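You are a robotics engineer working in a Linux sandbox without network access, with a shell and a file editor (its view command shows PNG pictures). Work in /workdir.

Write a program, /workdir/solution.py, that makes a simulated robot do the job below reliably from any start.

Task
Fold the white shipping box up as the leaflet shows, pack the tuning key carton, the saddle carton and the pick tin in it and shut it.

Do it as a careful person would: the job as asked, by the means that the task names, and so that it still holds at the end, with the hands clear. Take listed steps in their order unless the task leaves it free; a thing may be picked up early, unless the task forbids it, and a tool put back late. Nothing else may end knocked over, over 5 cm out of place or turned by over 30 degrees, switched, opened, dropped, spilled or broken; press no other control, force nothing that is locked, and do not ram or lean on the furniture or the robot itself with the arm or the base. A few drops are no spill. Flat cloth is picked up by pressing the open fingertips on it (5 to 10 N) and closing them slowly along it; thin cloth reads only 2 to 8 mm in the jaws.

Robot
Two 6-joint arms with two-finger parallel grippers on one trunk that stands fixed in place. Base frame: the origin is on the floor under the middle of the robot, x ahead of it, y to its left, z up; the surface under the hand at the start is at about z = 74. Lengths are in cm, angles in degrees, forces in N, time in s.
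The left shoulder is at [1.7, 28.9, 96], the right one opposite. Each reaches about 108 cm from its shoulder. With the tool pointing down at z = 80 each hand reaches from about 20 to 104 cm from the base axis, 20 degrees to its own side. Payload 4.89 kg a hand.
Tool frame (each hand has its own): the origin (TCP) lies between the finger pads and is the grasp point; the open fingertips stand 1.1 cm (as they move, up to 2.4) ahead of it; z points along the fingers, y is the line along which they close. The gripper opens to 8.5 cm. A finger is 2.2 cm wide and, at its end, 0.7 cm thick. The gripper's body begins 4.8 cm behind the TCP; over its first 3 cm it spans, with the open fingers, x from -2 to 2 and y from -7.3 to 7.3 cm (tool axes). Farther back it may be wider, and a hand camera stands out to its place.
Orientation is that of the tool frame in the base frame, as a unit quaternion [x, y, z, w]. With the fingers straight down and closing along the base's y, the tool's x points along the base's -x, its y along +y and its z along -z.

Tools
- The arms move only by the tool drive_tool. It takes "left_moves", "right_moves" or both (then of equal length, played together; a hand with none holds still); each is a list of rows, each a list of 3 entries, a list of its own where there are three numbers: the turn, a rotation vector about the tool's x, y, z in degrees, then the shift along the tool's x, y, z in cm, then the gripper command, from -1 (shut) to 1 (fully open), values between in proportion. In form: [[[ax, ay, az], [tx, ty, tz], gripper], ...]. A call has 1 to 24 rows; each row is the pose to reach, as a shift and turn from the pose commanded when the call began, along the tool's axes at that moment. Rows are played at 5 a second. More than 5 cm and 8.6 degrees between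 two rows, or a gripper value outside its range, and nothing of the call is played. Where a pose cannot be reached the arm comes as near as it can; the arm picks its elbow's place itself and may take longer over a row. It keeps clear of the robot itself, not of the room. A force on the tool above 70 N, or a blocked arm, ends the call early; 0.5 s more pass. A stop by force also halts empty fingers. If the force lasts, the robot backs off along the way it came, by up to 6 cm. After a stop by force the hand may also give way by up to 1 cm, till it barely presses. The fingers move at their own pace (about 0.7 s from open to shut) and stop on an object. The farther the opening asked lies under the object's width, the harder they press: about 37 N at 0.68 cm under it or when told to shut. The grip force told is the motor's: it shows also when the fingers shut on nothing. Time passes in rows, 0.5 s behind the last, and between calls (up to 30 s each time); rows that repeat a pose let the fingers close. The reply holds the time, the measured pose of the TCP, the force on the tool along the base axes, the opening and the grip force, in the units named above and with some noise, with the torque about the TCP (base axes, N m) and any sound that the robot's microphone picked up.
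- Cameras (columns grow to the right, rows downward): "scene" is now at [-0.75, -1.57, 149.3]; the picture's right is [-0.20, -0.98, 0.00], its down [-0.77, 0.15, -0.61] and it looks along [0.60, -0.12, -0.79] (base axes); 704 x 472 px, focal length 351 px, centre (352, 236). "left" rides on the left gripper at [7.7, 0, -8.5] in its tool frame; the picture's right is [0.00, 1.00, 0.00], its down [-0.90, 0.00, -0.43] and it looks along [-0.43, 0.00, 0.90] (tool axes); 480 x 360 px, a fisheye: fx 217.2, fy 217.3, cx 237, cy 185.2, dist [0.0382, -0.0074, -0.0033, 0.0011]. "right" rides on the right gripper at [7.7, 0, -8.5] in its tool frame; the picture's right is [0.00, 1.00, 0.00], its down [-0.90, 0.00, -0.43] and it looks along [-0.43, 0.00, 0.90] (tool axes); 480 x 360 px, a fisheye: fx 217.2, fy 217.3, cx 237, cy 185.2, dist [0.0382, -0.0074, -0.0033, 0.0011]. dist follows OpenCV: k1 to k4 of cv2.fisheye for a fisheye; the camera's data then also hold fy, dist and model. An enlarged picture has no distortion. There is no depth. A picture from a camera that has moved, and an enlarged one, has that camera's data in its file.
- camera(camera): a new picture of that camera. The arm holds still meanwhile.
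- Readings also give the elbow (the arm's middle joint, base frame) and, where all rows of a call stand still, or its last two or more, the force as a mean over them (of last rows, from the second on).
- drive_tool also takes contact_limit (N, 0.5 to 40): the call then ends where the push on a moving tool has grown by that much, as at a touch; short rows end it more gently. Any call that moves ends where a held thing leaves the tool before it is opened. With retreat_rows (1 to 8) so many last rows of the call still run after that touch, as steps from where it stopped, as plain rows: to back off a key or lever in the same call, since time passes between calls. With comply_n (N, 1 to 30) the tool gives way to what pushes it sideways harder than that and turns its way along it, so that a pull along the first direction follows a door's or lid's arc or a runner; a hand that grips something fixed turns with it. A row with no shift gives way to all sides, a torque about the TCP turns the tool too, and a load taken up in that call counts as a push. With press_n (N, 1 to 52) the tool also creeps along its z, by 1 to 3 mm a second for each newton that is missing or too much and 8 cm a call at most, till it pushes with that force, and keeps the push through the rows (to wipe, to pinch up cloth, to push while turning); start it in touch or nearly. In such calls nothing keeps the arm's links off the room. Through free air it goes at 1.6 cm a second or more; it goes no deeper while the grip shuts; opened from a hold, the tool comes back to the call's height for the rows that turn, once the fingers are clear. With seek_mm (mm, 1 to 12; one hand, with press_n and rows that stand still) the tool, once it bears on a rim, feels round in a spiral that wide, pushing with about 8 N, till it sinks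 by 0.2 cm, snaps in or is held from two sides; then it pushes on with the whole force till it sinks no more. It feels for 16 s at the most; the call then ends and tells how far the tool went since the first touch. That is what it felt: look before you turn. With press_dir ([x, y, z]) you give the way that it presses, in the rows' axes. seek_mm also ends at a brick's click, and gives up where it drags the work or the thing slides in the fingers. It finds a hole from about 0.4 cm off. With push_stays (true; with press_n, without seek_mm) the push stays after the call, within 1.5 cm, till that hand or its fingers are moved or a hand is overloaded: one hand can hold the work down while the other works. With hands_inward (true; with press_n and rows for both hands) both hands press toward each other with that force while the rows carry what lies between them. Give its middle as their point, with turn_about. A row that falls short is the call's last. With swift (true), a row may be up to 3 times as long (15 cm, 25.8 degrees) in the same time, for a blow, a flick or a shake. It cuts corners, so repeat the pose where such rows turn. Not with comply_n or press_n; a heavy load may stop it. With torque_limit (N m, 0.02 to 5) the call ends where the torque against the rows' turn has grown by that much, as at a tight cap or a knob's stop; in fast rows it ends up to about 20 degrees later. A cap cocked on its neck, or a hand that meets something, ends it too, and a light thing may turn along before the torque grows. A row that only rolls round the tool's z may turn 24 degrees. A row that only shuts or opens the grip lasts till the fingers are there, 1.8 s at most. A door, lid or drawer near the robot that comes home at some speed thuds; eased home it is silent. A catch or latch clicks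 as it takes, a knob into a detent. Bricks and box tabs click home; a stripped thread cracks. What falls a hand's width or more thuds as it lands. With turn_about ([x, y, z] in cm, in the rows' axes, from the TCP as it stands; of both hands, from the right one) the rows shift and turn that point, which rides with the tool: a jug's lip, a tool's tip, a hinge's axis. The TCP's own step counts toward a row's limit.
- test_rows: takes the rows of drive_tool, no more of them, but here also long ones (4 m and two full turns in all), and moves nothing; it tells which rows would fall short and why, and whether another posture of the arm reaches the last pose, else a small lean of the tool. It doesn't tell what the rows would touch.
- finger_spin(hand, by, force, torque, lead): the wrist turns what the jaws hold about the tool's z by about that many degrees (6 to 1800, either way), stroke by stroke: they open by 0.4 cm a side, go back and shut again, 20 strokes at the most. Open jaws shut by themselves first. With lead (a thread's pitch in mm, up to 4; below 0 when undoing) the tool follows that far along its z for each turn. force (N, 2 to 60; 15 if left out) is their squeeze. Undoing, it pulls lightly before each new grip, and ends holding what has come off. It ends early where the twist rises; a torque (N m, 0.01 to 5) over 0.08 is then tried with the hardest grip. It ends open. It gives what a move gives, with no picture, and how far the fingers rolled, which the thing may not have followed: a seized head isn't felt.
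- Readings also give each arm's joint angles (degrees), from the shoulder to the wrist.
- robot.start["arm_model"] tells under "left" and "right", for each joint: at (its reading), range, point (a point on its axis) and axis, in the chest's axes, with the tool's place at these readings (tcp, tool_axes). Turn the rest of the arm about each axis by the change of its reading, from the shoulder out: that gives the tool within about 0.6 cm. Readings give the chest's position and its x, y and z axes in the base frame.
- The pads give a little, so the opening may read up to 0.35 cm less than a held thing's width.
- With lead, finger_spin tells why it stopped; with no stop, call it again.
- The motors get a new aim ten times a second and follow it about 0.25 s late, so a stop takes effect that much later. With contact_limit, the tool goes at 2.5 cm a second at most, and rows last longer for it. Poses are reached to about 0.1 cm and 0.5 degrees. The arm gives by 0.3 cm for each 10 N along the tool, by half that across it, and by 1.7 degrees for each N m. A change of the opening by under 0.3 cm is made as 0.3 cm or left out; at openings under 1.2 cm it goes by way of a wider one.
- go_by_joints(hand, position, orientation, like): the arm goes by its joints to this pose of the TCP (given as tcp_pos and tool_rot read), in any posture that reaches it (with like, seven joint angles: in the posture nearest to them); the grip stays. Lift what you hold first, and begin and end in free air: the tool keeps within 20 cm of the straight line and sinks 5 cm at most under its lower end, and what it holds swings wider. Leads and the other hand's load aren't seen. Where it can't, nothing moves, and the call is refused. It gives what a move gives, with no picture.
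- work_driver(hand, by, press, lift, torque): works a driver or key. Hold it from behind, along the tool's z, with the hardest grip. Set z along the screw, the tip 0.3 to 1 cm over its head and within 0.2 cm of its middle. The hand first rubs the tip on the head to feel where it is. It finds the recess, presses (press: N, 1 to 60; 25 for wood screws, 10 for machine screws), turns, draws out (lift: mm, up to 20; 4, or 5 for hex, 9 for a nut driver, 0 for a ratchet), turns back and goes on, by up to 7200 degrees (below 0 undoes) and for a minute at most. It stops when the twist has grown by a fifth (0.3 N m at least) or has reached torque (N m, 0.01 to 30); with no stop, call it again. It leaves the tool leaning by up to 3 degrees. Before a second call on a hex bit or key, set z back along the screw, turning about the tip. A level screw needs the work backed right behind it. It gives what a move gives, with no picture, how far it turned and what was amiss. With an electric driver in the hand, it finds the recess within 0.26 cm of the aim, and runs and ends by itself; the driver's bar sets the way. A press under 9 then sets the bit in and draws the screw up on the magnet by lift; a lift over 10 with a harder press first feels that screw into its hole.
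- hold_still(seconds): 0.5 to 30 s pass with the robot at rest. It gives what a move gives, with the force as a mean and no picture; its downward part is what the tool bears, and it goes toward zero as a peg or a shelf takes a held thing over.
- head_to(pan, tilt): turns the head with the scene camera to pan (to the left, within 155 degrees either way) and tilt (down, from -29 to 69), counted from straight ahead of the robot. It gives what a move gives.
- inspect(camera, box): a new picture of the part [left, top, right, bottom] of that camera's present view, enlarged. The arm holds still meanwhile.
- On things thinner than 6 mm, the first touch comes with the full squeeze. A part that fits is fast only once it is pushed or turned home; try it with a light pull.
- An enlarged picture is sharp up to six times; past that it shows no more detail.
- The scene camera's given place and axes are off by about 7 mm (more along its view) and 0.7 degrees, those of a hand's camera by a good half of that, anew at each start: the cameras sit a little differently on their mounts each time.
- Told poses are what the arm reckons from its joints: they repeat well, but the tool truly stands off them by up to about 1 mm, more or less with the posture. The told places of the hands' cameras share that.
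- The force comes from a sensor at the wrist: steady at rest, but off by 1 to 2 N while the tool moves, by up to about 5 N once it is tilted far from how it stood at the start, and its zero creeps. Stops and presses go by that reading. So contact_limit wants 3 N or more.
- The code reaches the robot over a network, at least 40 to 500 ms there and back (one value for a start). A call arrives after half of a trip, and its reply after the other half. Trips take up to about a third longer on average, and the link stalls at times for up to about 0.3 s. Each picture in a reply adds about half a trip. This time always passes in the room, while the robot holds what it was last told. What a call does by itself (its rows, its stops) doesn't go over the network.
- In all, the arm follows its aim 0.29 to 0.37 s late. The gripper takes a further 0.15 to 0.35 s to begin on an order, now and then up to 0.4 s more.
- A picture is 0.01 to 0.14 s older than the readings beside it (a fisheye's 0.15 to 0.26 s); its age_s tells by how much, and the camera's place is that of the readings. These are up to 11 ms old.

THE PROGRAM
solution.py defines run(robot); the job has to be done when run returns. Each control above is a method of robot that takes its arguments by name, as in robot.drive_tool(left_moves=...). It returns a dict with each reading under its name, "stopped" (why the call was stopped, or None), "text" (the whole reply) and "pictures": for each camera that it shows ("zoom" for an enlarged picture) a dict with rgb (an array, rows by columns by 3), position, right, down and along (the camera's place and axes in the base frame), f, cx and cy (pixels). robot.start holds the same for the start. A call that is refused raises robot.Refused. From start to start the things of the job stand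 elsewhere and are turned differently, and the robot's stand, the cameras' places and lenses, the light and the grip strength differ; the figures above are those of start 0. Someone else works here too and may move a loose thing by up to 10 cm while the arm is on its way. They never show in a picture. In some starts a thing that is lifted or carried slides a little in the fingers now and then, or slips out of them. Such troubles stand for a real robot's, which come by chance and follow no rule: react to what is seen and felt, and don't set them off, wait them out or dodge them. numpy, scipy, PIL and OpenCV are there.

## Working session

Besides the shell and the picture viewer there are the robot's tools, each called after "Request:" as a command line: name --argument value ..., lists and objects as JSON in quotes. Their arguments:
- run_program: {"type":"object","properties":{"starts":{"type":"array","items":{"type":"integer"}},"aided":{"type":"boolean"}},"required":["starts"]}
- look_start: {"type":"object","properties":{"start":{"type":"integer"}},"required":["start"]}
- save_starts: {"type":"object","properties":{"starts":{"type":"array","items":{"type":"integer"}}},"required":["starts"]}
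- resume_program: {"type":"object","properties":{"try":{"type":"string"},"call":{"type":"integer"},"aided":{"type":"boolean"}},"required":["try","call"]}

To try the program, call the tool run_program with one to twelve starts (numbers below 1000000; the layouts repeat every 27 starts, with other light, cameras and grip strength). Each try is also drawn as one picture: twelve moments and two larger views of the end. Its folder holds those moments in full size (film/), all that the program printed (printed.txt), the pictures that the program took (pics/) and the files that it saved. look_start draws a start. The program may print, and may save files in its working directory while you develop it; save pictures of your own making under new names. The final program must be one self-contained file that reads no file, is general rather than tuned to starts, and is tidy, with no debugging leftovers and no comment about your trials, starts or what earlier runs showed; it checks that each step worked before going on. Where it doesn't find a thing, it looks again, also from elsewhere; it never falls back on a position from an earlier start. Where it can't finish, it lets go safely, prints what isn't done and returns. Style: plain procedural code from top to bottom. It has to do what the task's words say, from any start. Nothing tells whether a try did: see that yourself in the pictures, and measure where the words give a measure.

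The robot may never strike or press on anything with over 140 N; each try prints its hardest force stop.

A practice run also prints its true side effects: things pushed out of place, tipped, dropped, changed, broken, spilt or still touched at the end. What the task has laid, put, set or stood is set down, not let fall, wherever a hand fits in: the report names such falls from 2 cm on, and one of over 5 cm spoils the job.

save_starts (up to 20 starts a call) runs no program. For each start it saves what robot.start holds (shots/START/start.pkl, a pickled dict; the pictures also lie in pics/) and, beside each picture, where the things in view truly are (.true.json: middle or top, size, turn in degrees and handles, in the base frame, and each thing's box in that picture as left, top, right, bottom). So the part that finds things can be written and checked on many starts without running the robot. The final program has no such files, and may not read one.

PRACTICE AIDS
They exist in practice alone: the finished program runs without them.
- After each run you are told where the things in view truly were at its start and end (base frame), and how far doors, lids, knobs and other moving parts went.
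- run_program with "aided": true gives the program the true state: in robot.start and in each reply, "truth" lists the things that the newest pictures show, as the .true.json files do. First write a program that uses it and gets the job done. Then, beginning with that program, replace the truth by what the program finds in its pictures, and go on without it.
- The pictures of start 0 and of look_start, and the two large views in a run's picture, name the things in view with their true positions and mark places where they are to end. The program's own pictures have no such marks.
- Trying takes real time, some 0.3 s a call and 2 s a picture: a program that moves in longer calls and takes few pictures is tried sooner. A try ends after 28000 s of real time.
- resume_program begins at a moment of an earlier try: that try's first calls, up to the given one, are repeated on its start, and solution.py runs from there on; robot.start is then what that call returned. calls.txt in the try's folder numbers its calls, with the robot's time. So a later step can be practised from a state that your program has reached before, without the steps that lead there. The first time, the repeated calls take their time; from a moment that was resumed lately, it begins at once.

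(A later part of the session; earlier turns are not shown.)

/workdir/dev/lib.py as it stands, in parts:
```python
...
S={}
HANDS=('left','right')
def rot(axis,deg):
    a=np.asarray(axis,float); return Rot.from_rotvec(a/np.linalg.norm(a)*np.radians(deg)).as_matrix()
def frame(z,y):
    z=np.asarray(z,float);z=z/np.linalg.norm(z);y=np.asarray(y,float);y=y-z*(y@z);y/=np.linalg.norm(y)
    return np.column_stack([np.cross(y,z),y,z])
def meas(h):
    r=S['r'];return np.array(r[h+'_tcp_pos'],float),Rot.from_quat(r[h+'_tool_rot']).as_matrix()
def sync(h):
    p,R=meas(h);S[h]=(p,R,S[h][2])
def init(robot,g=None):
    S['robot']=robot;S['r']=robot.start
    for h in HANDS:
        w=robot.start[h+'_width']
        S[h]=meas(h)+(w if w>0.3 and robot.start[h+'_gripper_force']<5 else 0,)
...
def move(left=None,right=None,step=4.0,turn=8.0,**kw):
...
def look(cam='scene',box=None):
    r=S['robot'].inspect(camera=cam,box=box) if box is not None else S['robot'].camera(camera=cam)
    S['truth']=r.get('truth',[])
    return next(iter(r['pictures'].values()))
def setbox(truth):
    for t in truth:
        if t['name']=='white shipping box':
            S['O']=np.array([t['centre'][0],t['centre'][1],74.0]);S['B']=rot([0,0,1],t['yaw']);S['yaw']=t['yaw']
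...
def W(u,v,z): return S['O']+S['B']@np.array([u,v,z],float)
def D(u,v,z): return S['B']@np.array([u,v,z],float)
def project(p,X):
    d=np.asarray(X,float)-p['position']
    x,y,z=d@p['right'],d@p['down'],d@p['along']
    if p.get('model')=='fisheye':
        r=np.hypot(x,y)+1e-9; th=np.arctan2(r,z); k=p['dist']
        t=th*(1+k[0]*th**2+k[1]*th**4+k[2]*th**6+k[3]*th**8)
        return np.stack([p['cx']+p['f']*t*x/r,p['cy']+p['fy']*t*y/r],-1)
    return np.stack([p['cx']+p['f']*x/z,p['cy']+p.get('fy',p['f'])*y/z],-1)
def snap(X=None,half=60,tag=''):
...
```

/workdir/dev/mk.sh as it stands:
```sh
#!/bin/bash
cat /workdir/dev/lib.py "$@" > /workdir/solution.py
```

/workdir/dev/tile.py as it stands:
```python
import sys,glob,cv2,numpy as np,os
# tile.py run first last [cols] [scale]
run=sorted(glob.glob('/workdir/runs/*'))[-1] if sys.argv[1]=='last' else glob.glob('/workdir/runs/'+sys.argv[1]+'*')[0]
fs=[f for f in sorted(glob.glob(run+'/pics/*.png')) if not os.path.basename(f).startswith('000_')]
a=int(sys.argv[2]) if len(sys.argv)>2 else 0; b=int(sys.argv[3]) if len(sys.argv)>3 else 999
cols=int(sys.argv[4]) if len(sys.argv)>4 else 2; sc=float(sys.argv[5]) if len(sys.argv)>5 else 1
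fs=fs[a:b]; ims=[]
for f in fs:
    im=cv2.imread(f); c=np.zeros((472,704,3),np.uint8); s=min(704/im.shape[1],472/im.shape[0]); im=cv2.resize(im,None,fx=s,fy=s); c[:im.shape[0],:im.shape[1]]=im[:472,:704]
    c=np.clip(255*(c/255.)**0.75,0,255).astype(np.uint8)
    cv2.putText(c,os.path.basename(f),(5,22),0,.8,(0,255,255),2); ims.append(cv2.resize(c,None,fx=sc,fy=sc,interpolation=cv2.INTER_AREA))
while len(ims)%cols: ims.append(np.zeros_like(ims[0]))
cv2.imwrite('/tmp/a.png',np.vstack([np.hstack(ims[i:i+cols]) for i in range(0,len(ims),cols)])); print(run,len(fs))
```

View /tmp/a.png

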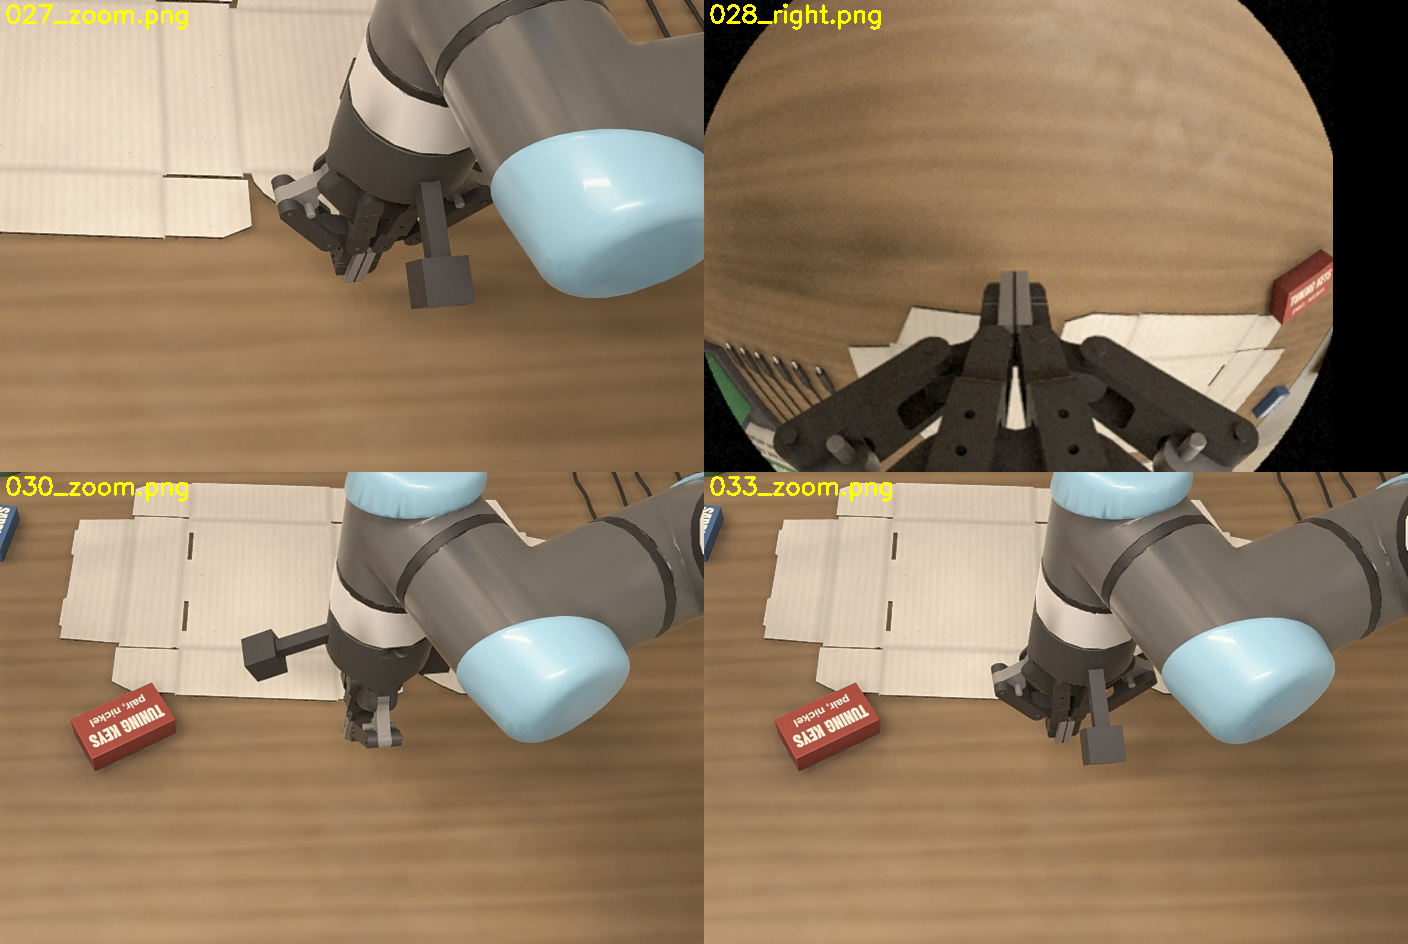

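```bash
cd /workdir
cat >> dev/lib.py <<'EOF'
def tiplen(w): return np.sqrt(5.75**2-(w/2-0.57)**2)-3.3
def tip(P,R,w=0,off=(0,0,0)):
    return (np.asarray(P,float)-R@(np.array([0,0,tiplen(w)])+np.asarray(off,float)),R,w)
def shift(h,d,w=None):
    p,R,g=S[h];return (p+np.asarray(d,float),R,g if w is None else w)
def still(t=0.5):
    S['r']=S['robot'].hold_still(seconds=t)
def force(h): return np.array(S['r'][h+'_contact_force'],float)
def bstat(tag=''):
    r=S['r'];o=f"{tag} "
    for h in HANDS:
        p,R=meas(h);t=S['B'].T@(p+R[:,2]*tiplen(r[h+'_width'])-S['O'])
        e=np.linalg.norm(p-S[h][0]);a=np.degrees(Rot.from_matrix(R@S[h][1].T).magnitude())
        o+=f"| {h[0]} tip{t} F{np.round(S['B'].T@force(h),1)} w{r[h+'_width']:.1f} "+(f'ERR {e:.1f} {a:.0f}d ' if e>.4 or a>1.5 else '')
    extra=[l for l in r['text'].split('\n') if not l.startswith(('left','right','time_s','chest','head','stopped'))]
    print(o,(r['stopped'] or '')[:90],*extra)
EOF
cat > dev/e.py <<'EOF'
def run(robot):
    init(robot);setbox(robot.start['truth'])
    # holder: left, leaning to the front (-v), camera up
    RL=frame(D(0,np.sin(.7),-np.cos(.7)),D(1,0,0))
    if RL[2,0]<0: RL=RL@rot([0,0,1],180)
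    RR=frame([0,0,-1],D(1,0,0))
    if RR[:,0]@D(0,1,0)<0: RR=RR@rot([0,0,1],180)
    move(left=tip(W(-2,-3,6),RL),right=tip(W(15.2,3,6),RR));bstat('over')
    move(left=tip(W(-2,-3,1.6),RL),right=tip(W(15.2,3,.6),RR));bstat('near')
    move(left=tip(W(-2,-3,0),RL),step=.12,contact_limit=3);bstat('touch')
    move(left=shift('left',[0,0,-.35]));bstat('press')
    move(right=tip(W(15.2,3,-.5),RR),step=.12,contact_limit=3);bstat('touch')
    move(right=shift('right',[0,0,.05]))
    move(right=shift('right',D(-2,0,0)),step=.1,contact_limit=3);bstat('edge')
    t=S['B'].T@(S['right'][0]-S['O'])
    def arc(a,r):
        a=np.radians(a);return tip(W(8.15+r*np.cos(a),3,0.05+r*np.sin(a)*.95),RR,0,(0,0,0))[0]+D(.75,0,0),RR,0
    r0=t[0]-.75-8.15;print(r0)
    for a,r in ((0,r0-.1),(3,r0-.12),(6,r0-.14),(10,r0-.16),(15,r0-.2),(20,r0-.25),(30,r0-.4),(45,r0-.6)):
        move(right=arc(a,r),step=.2);bstat(f'arc {a}')
        if a in(10,45): snap()
EOF
dev/mk.sh dev/e.py
```

```text
(no output)
```

Request:
run_program --starts '[1]' --aided true

```text
start 1: the program ran to its end; ended at 27 s after 17 calls; force stops 0; side effects: po box is still touched; picture: runs/005_start1/film.png
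truly, at the start (base frame, cm): white shipping box middle [58.8, -9.7, 74.1], turned 172.0 degrees; tuning key carton middle [43.0, 4.2, 75.2], turned 114.0 degrees; white shipping box inside top [58.8, -9.9, 74.3], turned 172.0 degrees; saddle carton middle [67.4, 16.8, 75.0], turned 165.0 degrees; pick tin middle [78.7, 15.8, 74.9], turned -1.0 degrees; folded yellow t-shirt middle [55.2, 35.5, 77.1], turned -89.0 degrees; folded yellow t-shirt middle [55.5, 35.9, 75.0], turned -91.0 degrees; white shipping box inner wall middle [61.0, 6.4, 74.1], turned to -0.0 degrees (shut 90.0, open 0.0); white shipping box wall top middle [60.6, 3.5, 74.1], turned to -0.0 degrees (shut 90.0, open 0.0); white shipping box back wall middle [57.5, -19.9, 74.1], turned to -0.0 degrees (shut 90.0, open 0.0); white shipping box right back ear middle [46.8, -18.4, 74.1], turned to 0.0 degrees (shut 90.0, open 0.0); white shipping box front wall middle [60.2, 0.5, 74.1], turned to -0.0 degrees (shut 90.0, open 0.0); white shipping box right front ear middle [49.5, 1.9, 74.1], turned to -0.0 degrees (shut 90.0, open 0.0); white shipping box lid middle [56.2, -29.6, 74.1], turned to 0.0 degrees (shut 90.0, open 0.0); white shipping box right lid wing middle [46.5, -28.7, 74.1], turned to 0.0 degrees (shut 90.0, open 0.0); white shipping box right side middle [48.1, -8.3, 74.1], turned to -0.0 degrees (shut 90.0, open 0.0)
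truly, at the end (base frame, cm): white shipping box middle [59.7, -9.9, 74.1], turned 172.0 degrees; tuning key carton middle [43.0, 4.2, 75.2], turned 114.0 degrees; white shipping box inside top [59.7, -10.0, 74.3], turned 172.0 degrees; saddle carton middle [67.4, 16.8, 75.0], turned 165.0 degrees; pick tin middle [78.7, 15.8, 74.9], turned -1.0 degrees; white shipping box right side middle [49.0, -8.4, 74.2], turned to 0.1 degrees (shut 90.0, open 0.0); white shipping box front wall middle [61.1, 0.4, 74.2], turned to 0.0 degrees (shut 90.0, open 0.0); white shipping box right back ear middle [47.7, -18.6, 74.2], turned to 0.0 degrees (shut 90.0, open 0.0); white shipping box wall top middle [61.5, 3.3, 74.2], turned to -0.0 degrees (shut 90.0, open 0.0); white shipping box left side middle [70.5, -11.3, 74.2], turned to 0.0 degrees (shut 90.0, open 0.0); white shipping box left front ear middle [71.8, -1.1, 74.2], turned to 0.0 degrees (shut 90.0, open 0.0); white shipping box inner wall middle [61.9, 6.3, 74.2], turned to -0.0 degrees (shut 90.0, open 0.0); white shipping box right front ear middle [50.4, 1.7, 74.2], turned to 0.0 degrees (shut 90.0, open 0.0); white shipping box back wall middle [58.4, -20.1, 74.1], turned to -0.0 degrees (shut 90.0, open 0.0); white shipping box left back ear middle [69.1, -21.5, 74.2], turned to 0.0 degrees (shut 90.0, open 0.0); white shipping box right lid wing middle [47.4, -28.8, 74.2], turned to 0.0 degrees (shut 90.0, open 0.0)
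truly, parts that move: white shipping box inner wall turns from 90 (shut) to 0 (open) degrees: -0 at the start, -0 to -0 on the way, -0 at the end; white shipping box wall top turns from 90 (shut) to 0 (open) degrees: -0 at the start, -0 to -0 on the way, -0 at the end; white shipping box back wall turns from 90 (shut) to 0 (open) degrees: -0 at the start, -0 to -0 on the way, -0 at the end; white shipping box right back ear turns from 90 (shut) to 0 (open) degrees: 0 at the start, 0 to 0 on the way, 0 at the end; white shipping box front wall turns from 90 (shut) to 0 (open) degrees: -0 at the start, -0 to -0 on the way, 0 at the end; white shipping box right front ear turns from 90 (shut) to 0 (open) degrees: -0 at the start, -0 to -0 on the way, 0 at the end; white shipping box lid turns from 90 (shut) to 0 (open) degrees: 0 at the start, 0 to 0 on the way, 0 at the end; white shipping box right lid wing turns from 90 (shut) to 0 (open) degrees: 0 at the start, 0 to 0 on the way, 0 at the end
over | l tip[-1.99 -2.96  6.06] F[ 0.1 -1.1 -0.1] w0.0 | r tip[15.22  2.99  5.97] F[-0.2 -0.2 -0.1] w0.0  
near | l tip[-2.   -2.99  1.61] F[ 0.7 -0.6  0.3] w0.0 | r tip[15.17  2.98  0.58] F[-0.1 -0.2  0.4] w0.0  
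touch | l tip[-2.02 -2.99  0.98] F[0.7 0.1 1.4] w0.0 | r tip[15.18  2.98  0.59] F[ 0.1 -0.1  0.6] w0.0  stopped in row 8 (left hand): the force on the tool changed by as much as was asked; the c
press | l tip[-2.02 -3.    0.96] F[ 2.3 -0.6  7.5] w0.0 | r tip[15.18  2.99  0.6 ] F[-0.1 -0.1  0.1] w0.0  
touch | l tip[-2.02 -2.99  0.98] F[0.8 0.  2.1] w0.0 | r tip[15.19  2.96  0.01] F[-0.4  0.2  0.8] w0.0  stopped in row 8 (right hand): the force on the tool changed by as much as was asked; the 
edge | l tip[-2.03 -3.02  0.98] F[ 0.4 -0.6  1.3] w0.0 | r tip[13.21  2.95  0.03] F[1.7 0.4 0.1] w0.0  
4.284127988260396
arc 0 | l tip[-2.03 -3.01  0.98] F[ 0.5 -0.5  1.8] w0.0 | r tip[13.12  2.99  0.04] F[ 0.6 -0.1  0.4] w0.0  
arc 3 | l tip[-2.02 -3.    0.98] F[ 0.8 -0.5  1.8] w0.0 | r tip[13.02  3.01  0.26] F[0.4 0.1 0.1] w0.0  
arc 6 | l tip[-2.02 -3.    0.98] F[ 0.7 -0.8  1.6] w0.0 | r tip[13.02  3.01  0.45] F[0.3 0.3 0.2] w0.0  
arc 10 | l tip[-2.02 -3.    0.98] F[ 1.1 -0.6  1.9] w0.0 | r tip[12.93  3.    0.73] F[0.2 0.3 0.1] w0.0  
    box [59.7, -9.9, 74.2] yaw 172.0 tilt 0 right side=0 front wall=0 right back ear=0 wall top=-0 left side=0 left front ear=0 inner wall=-0 right front ear=0 back wall=-0 left back ear=0 right lid wing=0 
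arc 15 | l tip[-2.02 -3.    0.98] F[ 0.6 -0.7  1.7] w0.0 | r tip[12.82  3.    1.05] F[ 0.4 -0.   0.1] w0.0  
arc 20 | l tip[-2.02 -3.    0.98] F[ 1.1 -0.8  1.6] w0.0 | r tip[12.64  2.96  1.35] F[-0.1 -0.  -0.4] w0.0  
arc 30 | l tip[-2.02 -3.    0.98] F[ 0.9 -0.9  1.6] w0.0 | r tip[12.26  2.95  1.83] F[-0.2 -0.2  0.2] w0.0  
arc 45 | l tip[-2.02 -3.    0.98] F[ 0.9 -0.8  1.5] w0.0 | r tip[11.52  2.98  2.52] F[-0.1  0.2  0. ] w0.0  
    box [59.7, -9.9, 74.1] yaw 172.0 tilt 0 right side=0 front wall=0 right back ear=0 wall top=-0 left side=0 left front ear=0 inner wall=-0 right front ear=0 back wall=-0 left back ear=0 right lid wing=0
```

```bash
cd /workdir; cat > dev/e.py <<'EOF'
def run(robot):
    init(robot);setbox(robot.start['truth'])
    # holder: left, leaning to the front (-v), camera up
    RL=frame(D(0,np.sin(.7),-np.cos(.7)),D(1,0,0))
    if RL[2,0]<0: RL=RL@rot([0,0,1],180)
    RR=frame([0,0,-1],D(1,0,0))
    if RR[:,0]@D(0,1,0)<0: RR=RR@rot([0,0,1],180)
    move(left=tip(W(-2,0,6),RL),right=tip(W(15.2,0,6),RR))
    move(left=tip(W(-2,0,1.3),RL),right=tip(W(15.2,0,.4),RR))
    move(right=tip(W(15.2,0,-.5),RR),step=.12,contact_limit=3);bstat('touch')
    move(right=shift('right',[0,0,.05]))
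    move(left=[S['left']]*4,press_n=15,push_stays=True,press_dir=(RL.T@[0,0,-1]).tolist());bstat('press')
    move(right=shift('right',D(-1.3,0,0)),step=.1,contact_limit=3);bstat('edge')
    t=S['B'].T@(S['right'][0]-S['O'])
    def arc(a,r):
        a=np.radians(a);return tip(W(8.15+r*np.cos(a),0,0.05+r*np.sin(a)*.95),RR,0,(0,0,0))[0]+D(.75,0,0),RR,0
    r0=t[0]-.75-8.15;print(r0)
    for a,r in ((0,r0-.1),(3,r0-.12),(6,r0-.14),(10,r0-.16),(15,r0-.2),(20,r0-.25),(30,r0-.4),(45,r0-.6)):
        move(right=arc(a,r),step=.2);bstat(f'arc {a}')
        if a in(10,45): snap()
EOF
dev/mk.sh dev/e.py
```

```text
(no output)
```

Request:
run_program --starts '[1]' --aided true

```text
start 1: the program ran to its end; ended at 24 s after 16 calls; force stops 0; side effects: po box is still touched; picture: runs/006_start1/film.png
truly, at the start (base frame, cm): white shipping box middle [58.8, -9.7, 74.1], turned 172.0 degrees; tuning key carton middle [43.0, 4.2, 75.2], turned 114.0 degrees; white shipping box inside top [58.8, -9.9, 74.3], turned 172.0 degrees; saddle carton middle [67.4, 16.8, 75.0], turned 165.0 degrees; pick tin middle [78.7, 15.8, 74.9], turned -1.0 degrees; folded yellow t-shirt middle [55.2, 35.5, 77.1], turned -89.0 degrees; folded yellow t-shirt middle [55.5, 35.9, 75.0], turned -91.0 degrees; white shipping box inner wall middle [61.0, 6.4, 74.1], turned to -0.0 degrees (shut 90.0, open 0.0); white shipping box wall top middle [60.6, 3.5, 74.1], turned to -0.0 degrees (shut 90.0, open 0.0); white shipping box back wall middle [57.5, -19.9, 74.1], turned to -0.0 degrees (shut 90.0, open 0.0); white shipping box right back ear middle [46.8, -18.4, 74.1], turned to 0.0 degrees (shut 90.0, open 0.0); white shipping box front wall middle [60.2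, 0.5, 74.1], turned to -0.0 degrees (shut 90.0, open 0.0); white shipping box right front ear middle [49.5, 1.9, 74.1], turned to -0.0 degrees (shut 90.0, open 0.0); white shipping box lid middle [56.2, -29.6, 74.1], turned to 0.0 degrees (shut 90.0, open 0.0); white shipping box right lid wing middle [46.5, -28.7, 74.1], turned to 0.0 degrees (shut 90.0, open 0.0); white shipping box right side middle [48.1, -8.3, 74.1], turned to -0.0 degrees (shut 90.0, open 0.0)
truly, at the end (base frame, cm): white shipping box middle [58.9, -9.7, 74.1], turned 172.0 degrees; tuning key carton middle [43.0, 4.2, 75.2], turned 114.0 degrees; white shipping box inside top [58.9, -9.9, 74.3], turned 172.0 degrees; saddle carton middle [67.4, 16.8, 75.0], turned 165.0 degrees; pick tin middle [78.7, 15.8, 74.9], turned -1.0 degrees; white shipping box right side middle [48.2, -8.3, 74.1], turned to 0.0 degrees (shut 90.0, open 0.0); white shipping box left side middle [69.6, -11.2, 74.2], turned to 0.0 degrees (shut 90.0, open 0.0); white shipping box front wall middle [60.2, 0.5, 74.1], turned to -0.0 degrees (shut 90.0, open 0.0); white shipping box right front ear middle [49.5, 1.9, 74.2], turned to 0.0 degrees (shut 90.0, open 0.0); white shipping box right back ear middle [46.8, -18.5, 74.2], turned to 0.0 degrees (shut 90.0, open 0.0); white shipping box wall top middle [60.6, 3.5, 74.2], turned to -0.0 degrees (shut 90.0, open 0.0); white shipping box back wall middle [57.5, -20.0, 74.1], turned to 0.0 degrees (shut 90.0, open 0.0); white shipping box left front ear middle [70.9, -1.0, 74.2], turned to -0.0 degrees (shut 90.0, open 0.0); white shipping box left back ear middle [68.2, -21.3, 74.2], turned to 0.0 degrees (shut 90.0, open 0.0); white shipping box inner wall middle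 [61.0, 6.4, 74.2], turned to -0.0 degrees (shut 90.0, open 0.0); white shipping box right lid wing middle [46.5, -28.7, 74.2], turned to -0.0 degrees (shut 90.0, open 0.0)
truly, parts that move: white shipping box inner wall turns from 90 (shut) to 0 (open) degrees: -0 at the start, -0 to -0 on the way, -0 at the end; white shipping box wall top turns from 90 (shut) to 0 (open) degrees: -0 at the start, -0 to -0 on the way, -0 at the end; white shipping box back wall turns from 90 (shut) to 0 (open) degrees: -0 at the start, -0 to -0 on the way, 0 at the end; white shipping box right back ear turns from 90 (shut) to 0 (open) degrees: 0 at the start, 0 to 0 on the way, 0 at the end; white shipping box front wall turns from 90 (shut) to 0 (open) degrees: -0 at the start, -0 to -0 on the way, -0 at the end; white shipping box right front ear turns from 90 (shut) to 0 (open) degrees: -0 at the start, -0 to -0 on the way, 0 at the end; white shipping box lid turns from 90 (shut) to 0 (open) degrees: 0 at the start, 0 to 0 on the way, 0 at the end; white shipping box right lid wing turns from 90 (shut) to 0 (open) degrees: 0 at the start, 0 to 0 on the way, -0 at the end
touch | l tip[-2.04 -0.    1.31] F[ 0.6 -0.3  0.3] w0.0 | r tip[15.19 -0.07  0.02] F[0.3 0.  0.4] w0.0  stopped in row 6 (right hand): the force on the tool changed by as much as was asked; the 
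press | l tip[-2.06  0.02  0.96] F[ 4.6 -1.4 16.6] w0.0 | r tip[15.22 -0.07  0.03] F[0.1 0.3 0.5] w0.0  
edge | l tip[-2.07  0.01  0.96] F[ 3.9 -0.9 14.3] w0.0 | r tip[13.97 -0.02  0.1 ] F[ 1.3 -0.4  1.3] w0.0  
4.988518164288333
arc 0 | l tip[-2.07  0.02  0.96] F[ 3.6 -1.  14.3] w0.0 | r tip[13.84  0.01  0.22] F[ 3.6 -1.   5.7] w0.0  
arc 3 | l tip[-2.07  0.02  0.96] F[ 4.3 -0.8 14.6] w0.0 | r tip[13.78  0.02  0.29] F[ 0.3 -0.3  0.7] w0.0  
arc 6 | l tip[-2.07  0.02  0.96] F[ 4.  -0.9 14.8] w0.0 | r tip[13.74 -0.    0.56] F[ 0.3 -0.1 -0.2] w0.0  
arc 10 | l tip[-2.07  0.02  0.96] F[ 3.9 -1.3 14.5] w0.0 | r tip[13.66  0.09  0.86] F[ 0.3  0.1 -0.3] w0.0  
    box [58.9, -9.7, 74.1] yaw 172.0 tilt 0 right side=-0 left side=0 front wall=0 right back ear=0 right front ear=0 wall top=-0 back wall=0 left front ear=-0 left back ear=0 inner wall=-0 right lid wing=-0 
arc 15 | l tip[-2.08  0.02  0.96] F[ 3.8 -1.1 14.4] w0.0 | r tip[13.54  0.08  1.19] F[ 0.1  0.  -0.2] w0.0  
arc 20 | l tip[-2.08  0.02  0.96] F[ 3.8 -1.1 14.4] w0.0 | r tip[13.39  0.03  1.64] F[0.3 0.6 0.4] w0.0  
arc 30 | l tip[-2.08  0.02  0.96] F[ 3.7 -1.1 14.6] w0.0 | r tip[12.89  0.09  2.23] F[0.2 0.1 0.2] w0.0  
arc 45 | l tip[-2.08  0.02  0.96] F[ 3.7 -1.4 14.5] w0.0 | r tip[12.01  0.05  3.  ] F[ 0.6 -0.   0. ] w0.0  
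    box [58.9, -9.7, 74.1] yaw 172.0 tilt 0 right side=0 left side=0 front wall=-0 right front ear=0 right back ear=0 wall top=-0 back wall=0 left front ear=-0 left back ear=0 inner wall=-0 right lid wing=-0
```

```bash
cd /workdir; cat > dev/e.py <<'EOF'
def zoom(cam,X,half,p=None):
    p=p or look(cam);c=project(p,X)
    return look(cam,[int(c[0]-1.33*half),int(c[1]-half),int(c[0]+1.33*half),int(c[1]+half)])
def run(robot):
    init(robot);setbox(robot.start['truth'])
    # left camera looks along -y at the right finger tips
    RL=frame([0,-1,-0.48],[1,0,0])
    if RL[2,0]<0: RL=RL@rot([0,0,1],180)
    a=np.radians(25.5)
    RL=frame([0,-np.cos(a),np.sin(a)],[1,0,0])
    RL=frame([0,-1,0],[1,0,0])
    if RL[2,0]<0: RL=RL@rot([0,0,1],180)
    RR=frame([0,0,-1],[1,0,0])
    if RR[1,0]>0: RR=RR@rot([0,0,1],180)
    move(left=(np.array([55,2,92.]),RL,8.5),right=tip([55,-10,108],RR,2))
    cam=look('left');print(cam['position'])
    X=cam['position']+np.array([0,-13,0.])
    move(right=tip(X,RR,2));bstat()
    zoom('left',X+[0,0,1.5],45)
    RR=frame([0,0,-1],[0,1,0])
    move(right=tip(X+[0,-4,0],RR,0));bstat()
    zoom('left',X+[0,-4,1.5],35)
    move(left=(np.array([55,20,100.]),frame([0,0,-1],[0,1,0]),8.5))
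    RR=frame([.6,0,-.8],[0,1,0])
    move(right=(W(12,3,5),RR,8.5));bstat()
    p=look('right')
    zoom('right',W(13.4,7.3,0),30,p)
EOF
dev/mk.sh dev/e.py
```

```text
(no output)
```

Request:
run_program --starts '[1]' --aided true

```text
start 1: the program ran to its end; ended at 16 s after 12 calls; force stops 0; side effects: none; picture: runs/007_start1/film.png
truly, at the start (base frame, cm): white shipping box middle [58.8, -9.7, 74.1], turned 172.0 degrees; tuning key carton middle [43.0, 4.2, 75.2], turned 114.0 degrees; white shipping box inside top [58.8, -9.9, 74.3], turned 172.0 degrees; saddle carton middle [67.4, 16.8, 75.0], turned 165.0 degrees; pick tin middle [78.7, 15.8, 74.9], turned -1.0 degrees; folded yellow t-shirt middle [55.2, 35.5, 77.1], turned -89.0 degrees; folded yellow t-shirt middle [55.5, 35.9, 75.0], turned -91.0 degrees; white shipping box inner wall middle [61.0, 6.4, 74.1], turned to -0.0 degrees (shut 90.0, open 0.0); white shipping box wall top middle [60.6, 3.5, 74.1], turned to -0.0 degrees (shut 90.0, open 0.0); white shipping box back wall middle [57.5, -19.9, 74.1], turned to -0.0 degrees (shut 90.0, open 0.0); white shipping box right back ear middle [46.8, -18.4, 74.1], turned to 0.0 degrees (shut 90.0, open 0.0); white shipping box front wall middle [60.2, 0.5, 74.1], turned to -0.0 degrees (shut 90.0, open 0.0); white shipping box right front ear middle [49.5, 1.9, 74.1], turned to -0.0 degrees (shut 90.0, open 0.0); white shipping box lid middle [56.2, -29.6, 74.1], turned to 0.0 degrees (shut 90.0, open 0.0); white shipping box right lid wing middle [46.5, -28.7, 74.1], turned to 0.0 degrees (shut 90.0, open 0.0); white shipping box right side middle [48.1, -8.3, 74.1], turned to -0.0 degrees (shut 90.0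, open 0.0)
truly, at the end (base frame, cm): white shipping box middle [58.8, -9.7, 74.1], turned 172.0 degrees; tuning key carton middle [43.0, 4.2, 75.2], turned 114.0 degrees; white shipping box inside top [58.8, -9.9, 74.3], turned 172.0 degrees; saddle carton middle [67.4, 16.8, 75.0], turned 165.0 degrees; pick tin middle [78.7, 15.8, 74.9], turned -1.0 degrees; white shipping box right side middle [48.1, -8.3, 74.1], turned to -0.0 degrees (shut 90.0, open 0.0); white shipping box right back ear middle [46.8, -18.4, 74.1], turned to 0.0 degrees (shut 90.0, open 0.0); white shipping box right front ear middle [49.5, 1.9, 74.1], turned to -0.0 degrees (shut 90.0, open 0.0); white shipping box back wall middle [57.5, -19.9, 74.1], turned to -0.0 degrees (shut 90.0, open 0.0); white shipping box right lid wing middle [46.5, -28.7, 74.1], turned to 0.0 degrees (shut 90.0, open 0.0); white shipping box front wall middle [60.2, 0.5, 74.1], turned to -0.0 degrees (shut 90.0, open 0.0); white shipping box wall top middle [60.6, 3.5, 74.1], turned to -0.0 degrees (shut 90.0, open 0.0); white shipping box lid middle [56.2, -29.6, 74.1], turned to 0.0 degrees (shut 90.0, open 0.0); white shipping box inner wall middle [61.0, 6.4, 74.1], turned to -0.0 degrees (shut 90.0, open 0.0); white shipping box left side middle [69.6, -11.1, 74.1], turned to -0.0 degrees (shut 90.0, open 0.0); white shipping box left back ear middle [68.2, -21.3, 74.1], turned to 0.0 degrees (shut 90.0, open 0.0)
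truly, parts that move: white shipping box inner wall turns from 90 (shut) to 0 (open) degrees: -0 at the start, -0 to -0 on the way, -0 at the end; white shipping box wall top turns from 90 (shut) to 0 (open) degrees: -0 at the start, -0 to -0 on the way, -0 at the end; white shipping box back wall turns from 90 (shut) to 0 (open) degrees: -0 at the start, -0 to -0 on the way, -0 at the end; white shipping box right back ear turns from 90 (shut) to 0 (open) degrees: 0 at the start, 0 to 0 on the way, 0 at the end; white shipping box front wall turns from 90 (shut) to 0 (open) degrees: -0 at the start, -0 to -0 on the way, -0 at the end; white shipping box right front ear turns from 90 (shut) to 0 (open) degrees: -0 at the start, -0 to -0 on the way, -0 at the end; white shipping box lid turns from 90 (shut) to 0 (open) degrees: 0 at the start, 0 to 0 on the way, 0 at the end; white shipping box right lid wing turns from 90 (shut) to 0 (open) degrees: 0 at the start, 0 to 0 on the way, 0 at the end
[ 55.25  11.   100.5 ]
 | l tip[  5.23 -10.92  18.26] F[ 0.4 -0.8 -0.2] w8.5 ERR 1.0 5d | r tip[ 4.58 -7.15 26.52] F[ 0.1 -0.1  0.5] w2.0  
 | l tip[  5.23 -10.89  18.26] F[ 0.3 -0.6 -0.1] w8.5 ERR 1.0 6d | r tip[ 4.07 -3.17 26.5 ] F[-0.2  0.3  0.1] w0.0  
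 | l tip[  7.23 -29.47  26.21] F[-0.2  0.4 -0.8] w8.5 ERR 1.5 5d | r tip[11.32  2.84  4.16] F[ 1.2  1.6 -0.8] w8.5
```

```bash
cd /workdir; ls runs/007*/pics; python3 dev/tile.py last 2 9 3 0.7
```

```text
000_left.json
000_left.png
000_right.json
000_right.png
000_scene.json
000_scene.png
002_left.json
002_left.png
005_left.json
005_left.png
006_zoom.json
006_zoom.png
008_left.json
008_left.png
009_zoom.json
009_zoom.png
013_right.json
013_right.png
014_zoom.json
014_zoom.png
/workdir/runs/007_start1 5
```

View /tmp/a.png

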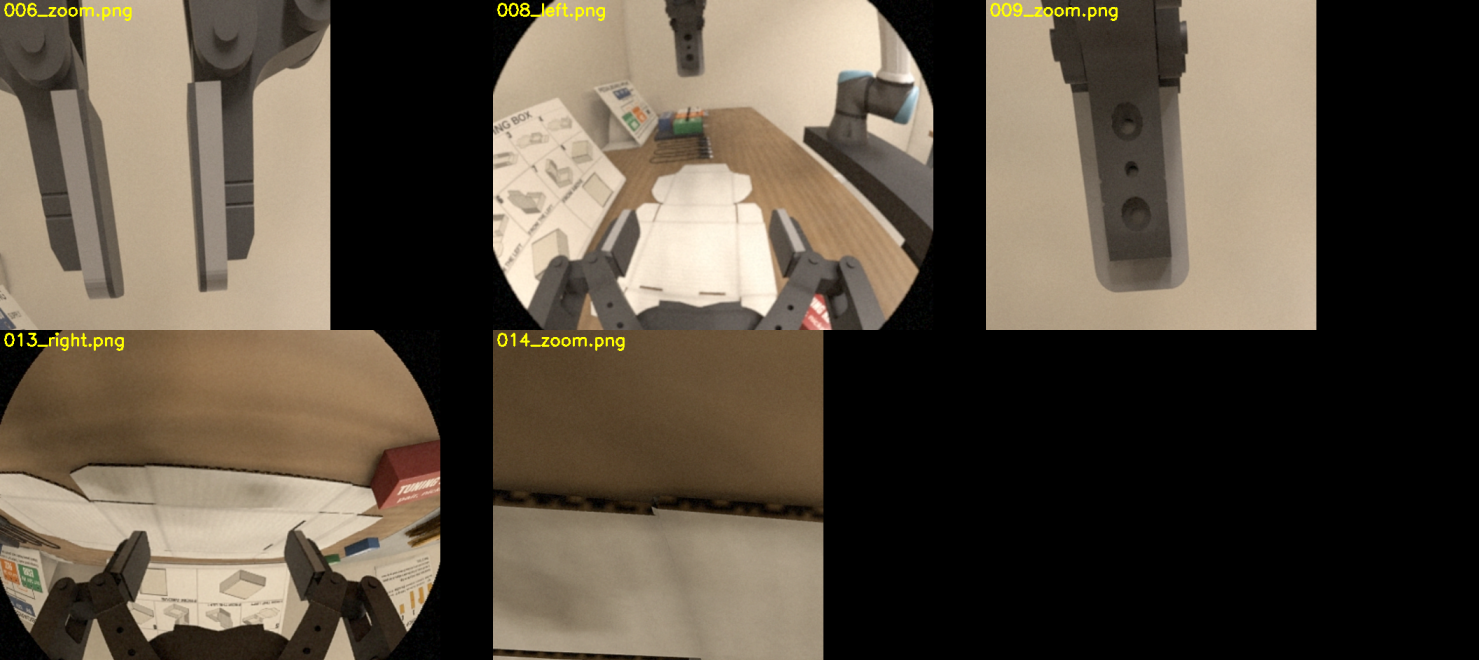

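```bash
cd /workdir
cat > dev/e.py <<'EOF'
def run(robot):
    init(robot);setbox(robot.start['truth'])
    RL=frame(D(0,np.sin(.7),-np.cos(.7)),D(1,0,0))
    if RL[2,0]<0: RL=RL@rot([0,0,1],180)
    t=np.radians(20)
    RR=frame(D(-np.sin(t),0,-np.cos(t)),D(1,0,0))
    if RR[:,0]@D(0,1,0)<0: RR=RR@rot([0,0,1],180)
    w=3;off=np.array([0,np.sign(RR[:,1]@D(1,0,0))*w/2,0])
    def at(u,z): return tip(W(u,0,z),RR,w,off)
    def cur():
        p,R=meas('right');return S['B'].T@(p+R@(off+[0,0,tiplen(w)])-S['O'])
    move(left=tip(W(-2,0,6),RL),right=at(14.2,6))
    move(left=tip(W(-2,0,1.3),RL),right=at(14.2,.5))
    move(right=at(14.2,-.5),step=.12,contact_limit=3);bstat(f'touch {cur()}')
    move(right=shift('right',[0,0,.04]))
    move(left=[S['left']]*4,press_n=15,push_stays=True,press_dir=(RL.T@[0,0,-1]).tolist());bstat('press')
    move(right=shift('right',D(-1.2,0,0)),step=.1,contact_limit=3);bstat(f'edge {cur()}')
    c=cur();r0=c[0]-8.15
    def arc(a,r):
        a=np.radians(a);return at(8.15+r*np.cos(a),c[2]+r*np.sin(a))
    for a,r in ((0,r0-.1),(3,r0-.12),(6,r0-.14),(10,r0-.16),(15,r0-.2),(20,r0-.25),(30,r0-.4),(45,r0-.6)):
        move(right=arc(a,r),step=.2);bstat(f'arc {a} {cur()}')
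        if a in(10,45): snap()
EOF
dev/mk.sh dev/e.py
```

```text
(no output)
```

Request:
run_program --starts '[1]' --aided true

```text
start 1: the program ran to its end; ended at 24 s after 16 calls; force stops 0; side effects: po box is still touched; picture: runs/008_start1/film.png
truly, at the start (base frame, cm): white shipping box middle [58.8, -9.7, 74.1], turned 172.0 degrees; tuning key carton middle [43.0, 4.2, 75.2], turned 114.0 degrees; white shipping box inside top [58.8, -9.9, 74.3], turned 172.0 degrees; saddle carton middle [67.4, 16.8, 75.0], turned 165.0 degrees; pick tin middle [78.7, 15.8, 74.9], turned -1.0 degrees; folded yellow t-shirt middle [55.2, 35.5, 77.1], turned -89.0 degrees; folded yellow t-shirt middle [55.5, 35.9, 75.0], turned -91.0 degrees; white shipping box inner wall middle [61.0, 6.4, 74.1], turned to -0.0 degrees (shut 90.0, open 0.0); white shipping box wall top middle [60.6, 3.5, 74.1], turned to -0.0 degrees (shut 90.0, open 0.0); white shipping box back wall middle [57.5, -19.9, 74.1], turned to -0.0 degrees (shut 90.0, open 0.0); white shipping box right back ear middle [46.8, -18.4, 74.1], turned to 0.0 degrees (shut 90.0, open 0.0); white shipping box front wall middle [60.2, 0.5, 74.1], turned to -0.0 degrees (shut 90.0, open 0.0); white shipping box right front ear middle [49.5, 1.9, 74.1], turned to -0.0 degrees (shut 90.0, open 0.0); white shipping box lid middle [56.2, -29.6, 74.1], turned to 0.0 degrees (shut 90.0, open 0.0); white shipping box right lid wing middle [46.5, -28.7, 74.1], turned to 0.0 degrees (shut 90.0, open 0.0); white shipping box right side middle [48.1, -8.3, 74.1], turned to -0.0 degrees (shut 90.0, open 0.0)
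truly, at the end (base frame, cm): white shipping box middle [58.9, -9.7, 74.1], turned 172.0 degrees; tuning key carton middle [43.0, 4.2, 75.2], turned 114.0 degrees; white shipping box inside top [58.8, -9.9, 74.3], turned 172.0 degrees; saddle carton middle [67.4, 16.8, 75.0], turned 165.0 degrees; pick tin middle [78.7, 15.8, 74.9], turned -1.0 degrees; white shipping box right side middle [48.1, -8.3, 74.1], turned to 0.0 degrees (shut 90.0, open 0.0); white shipping box front wall middle [60.2, 0.5, 74.2], turned to 0.0 degrees (shut 90.0, open 0.0); white shipping box left side middle [69.6, -11.2, 74.2], turned to 0.0 degrees (shut 90.0, open 0.0); white shipping box right front ear middle [49.5, 1.9, 74.2], turned to 0.0 degrees (shut 90.0, open 0.0); white shipping box right back ear middle [46.8, -18.4, 74.2], turned to 0.0 degrees (shut 90.0, open 0.0); white shipping box wall top middle [60.6, 3.5, 74.2], turned to -0.0 degrees (shut 90.0, open 0.0); white shipping box back wall middle [57.5, -20.0, 74.1], turned to 0.0 degrees (shut 90.0, open 0.0); white shipping box left front ear middle [70.9, -1.0, 74.2], turned to 0.0 degrees (shut 90.0, open 0.0); white shipping box left back ear middle [68.2, -21.3, 74.2], turned to 0.0 degrees (shut 90.0, open 0.0); white shipping box inner wall middle [61.0, 6.4, 74.2], turned to -0.0 degrees (shut 90.0, open 0.0); white shipping box right lid wing middle [46.5, -28.7, 74.2], turned to 0.0 degrees (shut 90.0, open 0.0)
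truly, parts that move: white shipping box inner wall turns from 90 (shut) to 0 (open) degrees: -0 at the start, -0 to -0 on the way, -0 at the end; white shipping box wall top turns from 90 (shut) to 0 (open) degrees: -0 at the start, -0 to -0 on the way, -0 at the end; white shipping box back wall turns from 90 (shut) to 0 (open) degrees: -0 at the start, -0 to -0 on the way, 0 at the end; white shipping box right back ear turns from 90 (shut) to 0 (open) degrees: 0 at the start, 0 to 0 on the way, 0 at the end; white shipping box front wall turns from 90 (shut) to 0 (open) degrees: -0 at the start, -0 to -0 on the way, 0 at the end; white shipping box right front ear turns from 90 (shut) to 0 (open) degrees: -0 at the start, -0 to -0 on the way, 0 at the end; white shipping box lid turns from 90 (shut) to 0 (open) degrees: 0 at the start, 0 to 0 on the way, 0 at the end; white shipping box right lid wing turns from 90 (shut) to 0 (open) degrees: 0 at the start, 0 to 0 on the way, 0 at the end
touch [14.18 -0.06  0.19] | l tip[-2.01 -0.03  1.31] F[ 0.6 -0.3  0.3] w0.0 | r tip[12.77 -0.05  0.69] F[ 0.2  0.5 -0.1] w3.0  stopped in row 5 (right hand): the force on the tool changed by as much as was asked; the 
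press | l tip[-2.01 -0.01  0.96] F[ 3.8 -1.1 16. ] w0.0 | r tip[12.82 -0.06  0.74] F[ 0.3  1.  -0.3] w3.0  
edge [13.17 -0.07  0.38] | l tip[-2.01 -0.01  0.96] F[ 3.3 -1.1 14.1] w0.0 | r tip[11.76 -0.06  0.88] F[0.4 1.8 1.7] w3.0  stopped in row 12 (right hand): the force on the tool changed by as much as was asked; the
arc 0 [13.13 -0.04  0.38] | l tip[-2.01 -0.01  0.96] F[ 3.2 -0.7 14.1] w0.0 | r tip[11.72 -0.05  0.9 ] F[ 1.4 -0.6  2. ] w3.0  
arc 3 [13.07 -0.05  0.48] | l tip[-2.01 -0.01  0.96] F[ 3.3 -0.7 14.1] w0.0 | r tip[11.66 -0.05  1.  ] F[ 0.5  1.1 -0.7] w3.0  
arc 6 [13.07 -0.02  0.72] | l tip[-2.02 -0.01  0.96] F[ 3.1 -0.8 14. ] w0.0 | r tip[11.66 -0.02  1.24] F[ 1.   1.2 -1. ] w3.0  
arc 10 [12.95  0.05  1.07] | l tip[-2.02 -0.01  0.96] F[ 3.2 -1.  14. ] w0.0 | r tip[11.54  0.04  1.59] F[ 0.6  1.2 -0.8] w3.0  
    box [58.9, -9.7, 74.1] yaw 172.0 tilt 0 right side=-0 front wall=0 left side=0 right front ear=0 right back ear=0 wall top=-0 back wall=0 left front ear=0 left back ear=0 inner wall=-0 right lid wing=0 
arc 15 [12.83  0.01  1.48] | l tip[-2.02 -0.01  0.96] F[ 3.1 -0.9 14.1] w0.0 | r tip[11.42  0.    2.  ] F[ 0.6  1.3 -0.8] w3.0  
arc 20 [12.67 -0.    1.84] | l tip[-2.02 -0.01  0.96] F[ 3.1 -0.7 14. ] w0.0 | r tip[11.26 -0.01  2.36] F[ 0.7  1.3 -0.8] w3.0  
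arc 30 [12.21  0.06  2.58] | l tip[-2.02 -0.01  0.96] F[ 3.1 -0.6 13.9] w0.0 | r tip[10.8   0.05  3.1 ] F[ 0.9  0.8 -0.6] w3.0  
arc 45 [11.32 -0.01  3.36] | l tip[-2.02 -0.01  0.96] F[ 2.9 -0.8 13.9] w0.0 | r tip[ 9.91 -0.02  3.88] F[ 0.6  1.  -0.7] w3.0  
    box [58.9, -9.7, 74.1] yaw 172.0 tilt 0 right side=0 front wall=0 left side=0 right front ear=0 right back ear=0 wall top=-0 back wall=0 left front ear=0 left back ear=0 inner wall=-0 right lid wing=0
```

```bash
cd /workdir; cat > dev/e.py <<'EOF'
def run(robot):
    init(robot);setbox(robot.start['truth'])
    RL=frame(D(0,np.sin(.7),-np.cos(.7)),D(1,0,0))
    if RL[2,0]<0: RL=RL@rot([0,0,1],180)
    move(left=tip(W(-4,-3,6),RL))
    move(left=tip(W(-4,-3,1.3),RL))
    move(left=[S['left']]*4,press_n=25,push_stays=True,press_dir=(RL.T@[0,0,-1]).tolist());bstat('press')
    for t,w,dz in ((4,6,-0.03),(12,3,-.08)):
        print('tilt',t,w,dz)
        t=np.radians(t)
        RR=frame(D(-np.sin(t),0,-np.cos(t)),D(1,0,0))
        if RR[:,0]@D(0,1,0)<0: RR=RR@rot([0,0,1],180)
        off=np.array([0,np.sign(RR[:,1]@D(1,0,0))*w/2,0])
        def at(u,z): return tip(W(u,2,z),RR,w,off)
        def cur():
            p,R=meas('right');return S['B'].T@(p+R@(off+[0,0,tiplen(w)])-S['O'])
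        def pr(t): print(t,cur(),S['B'].T@force('right'),S['r']['right_width'])
        move(right=at(13.9,4))
        move(right=at(13.9,.5))
        move(right=at(13.9,-.5),step=.12,contact_limit=3);pr('touch')
        z=cur()[2]+dz
        for u in (13.6,13.5,13.4,13.3,13.2):
            move(right=[at(u,z)]*3);pr(u)
        for dz in (.1,.2,.4,.7,1.):
            move(right=[at(13.2-dz**2/10.6-dz*.05,z+dz)]*3);pr(dz)
        snap()
        move(right=at(15,3))
EOF
dev/mk.sh dev/e.py
```

```text
(no output)
```

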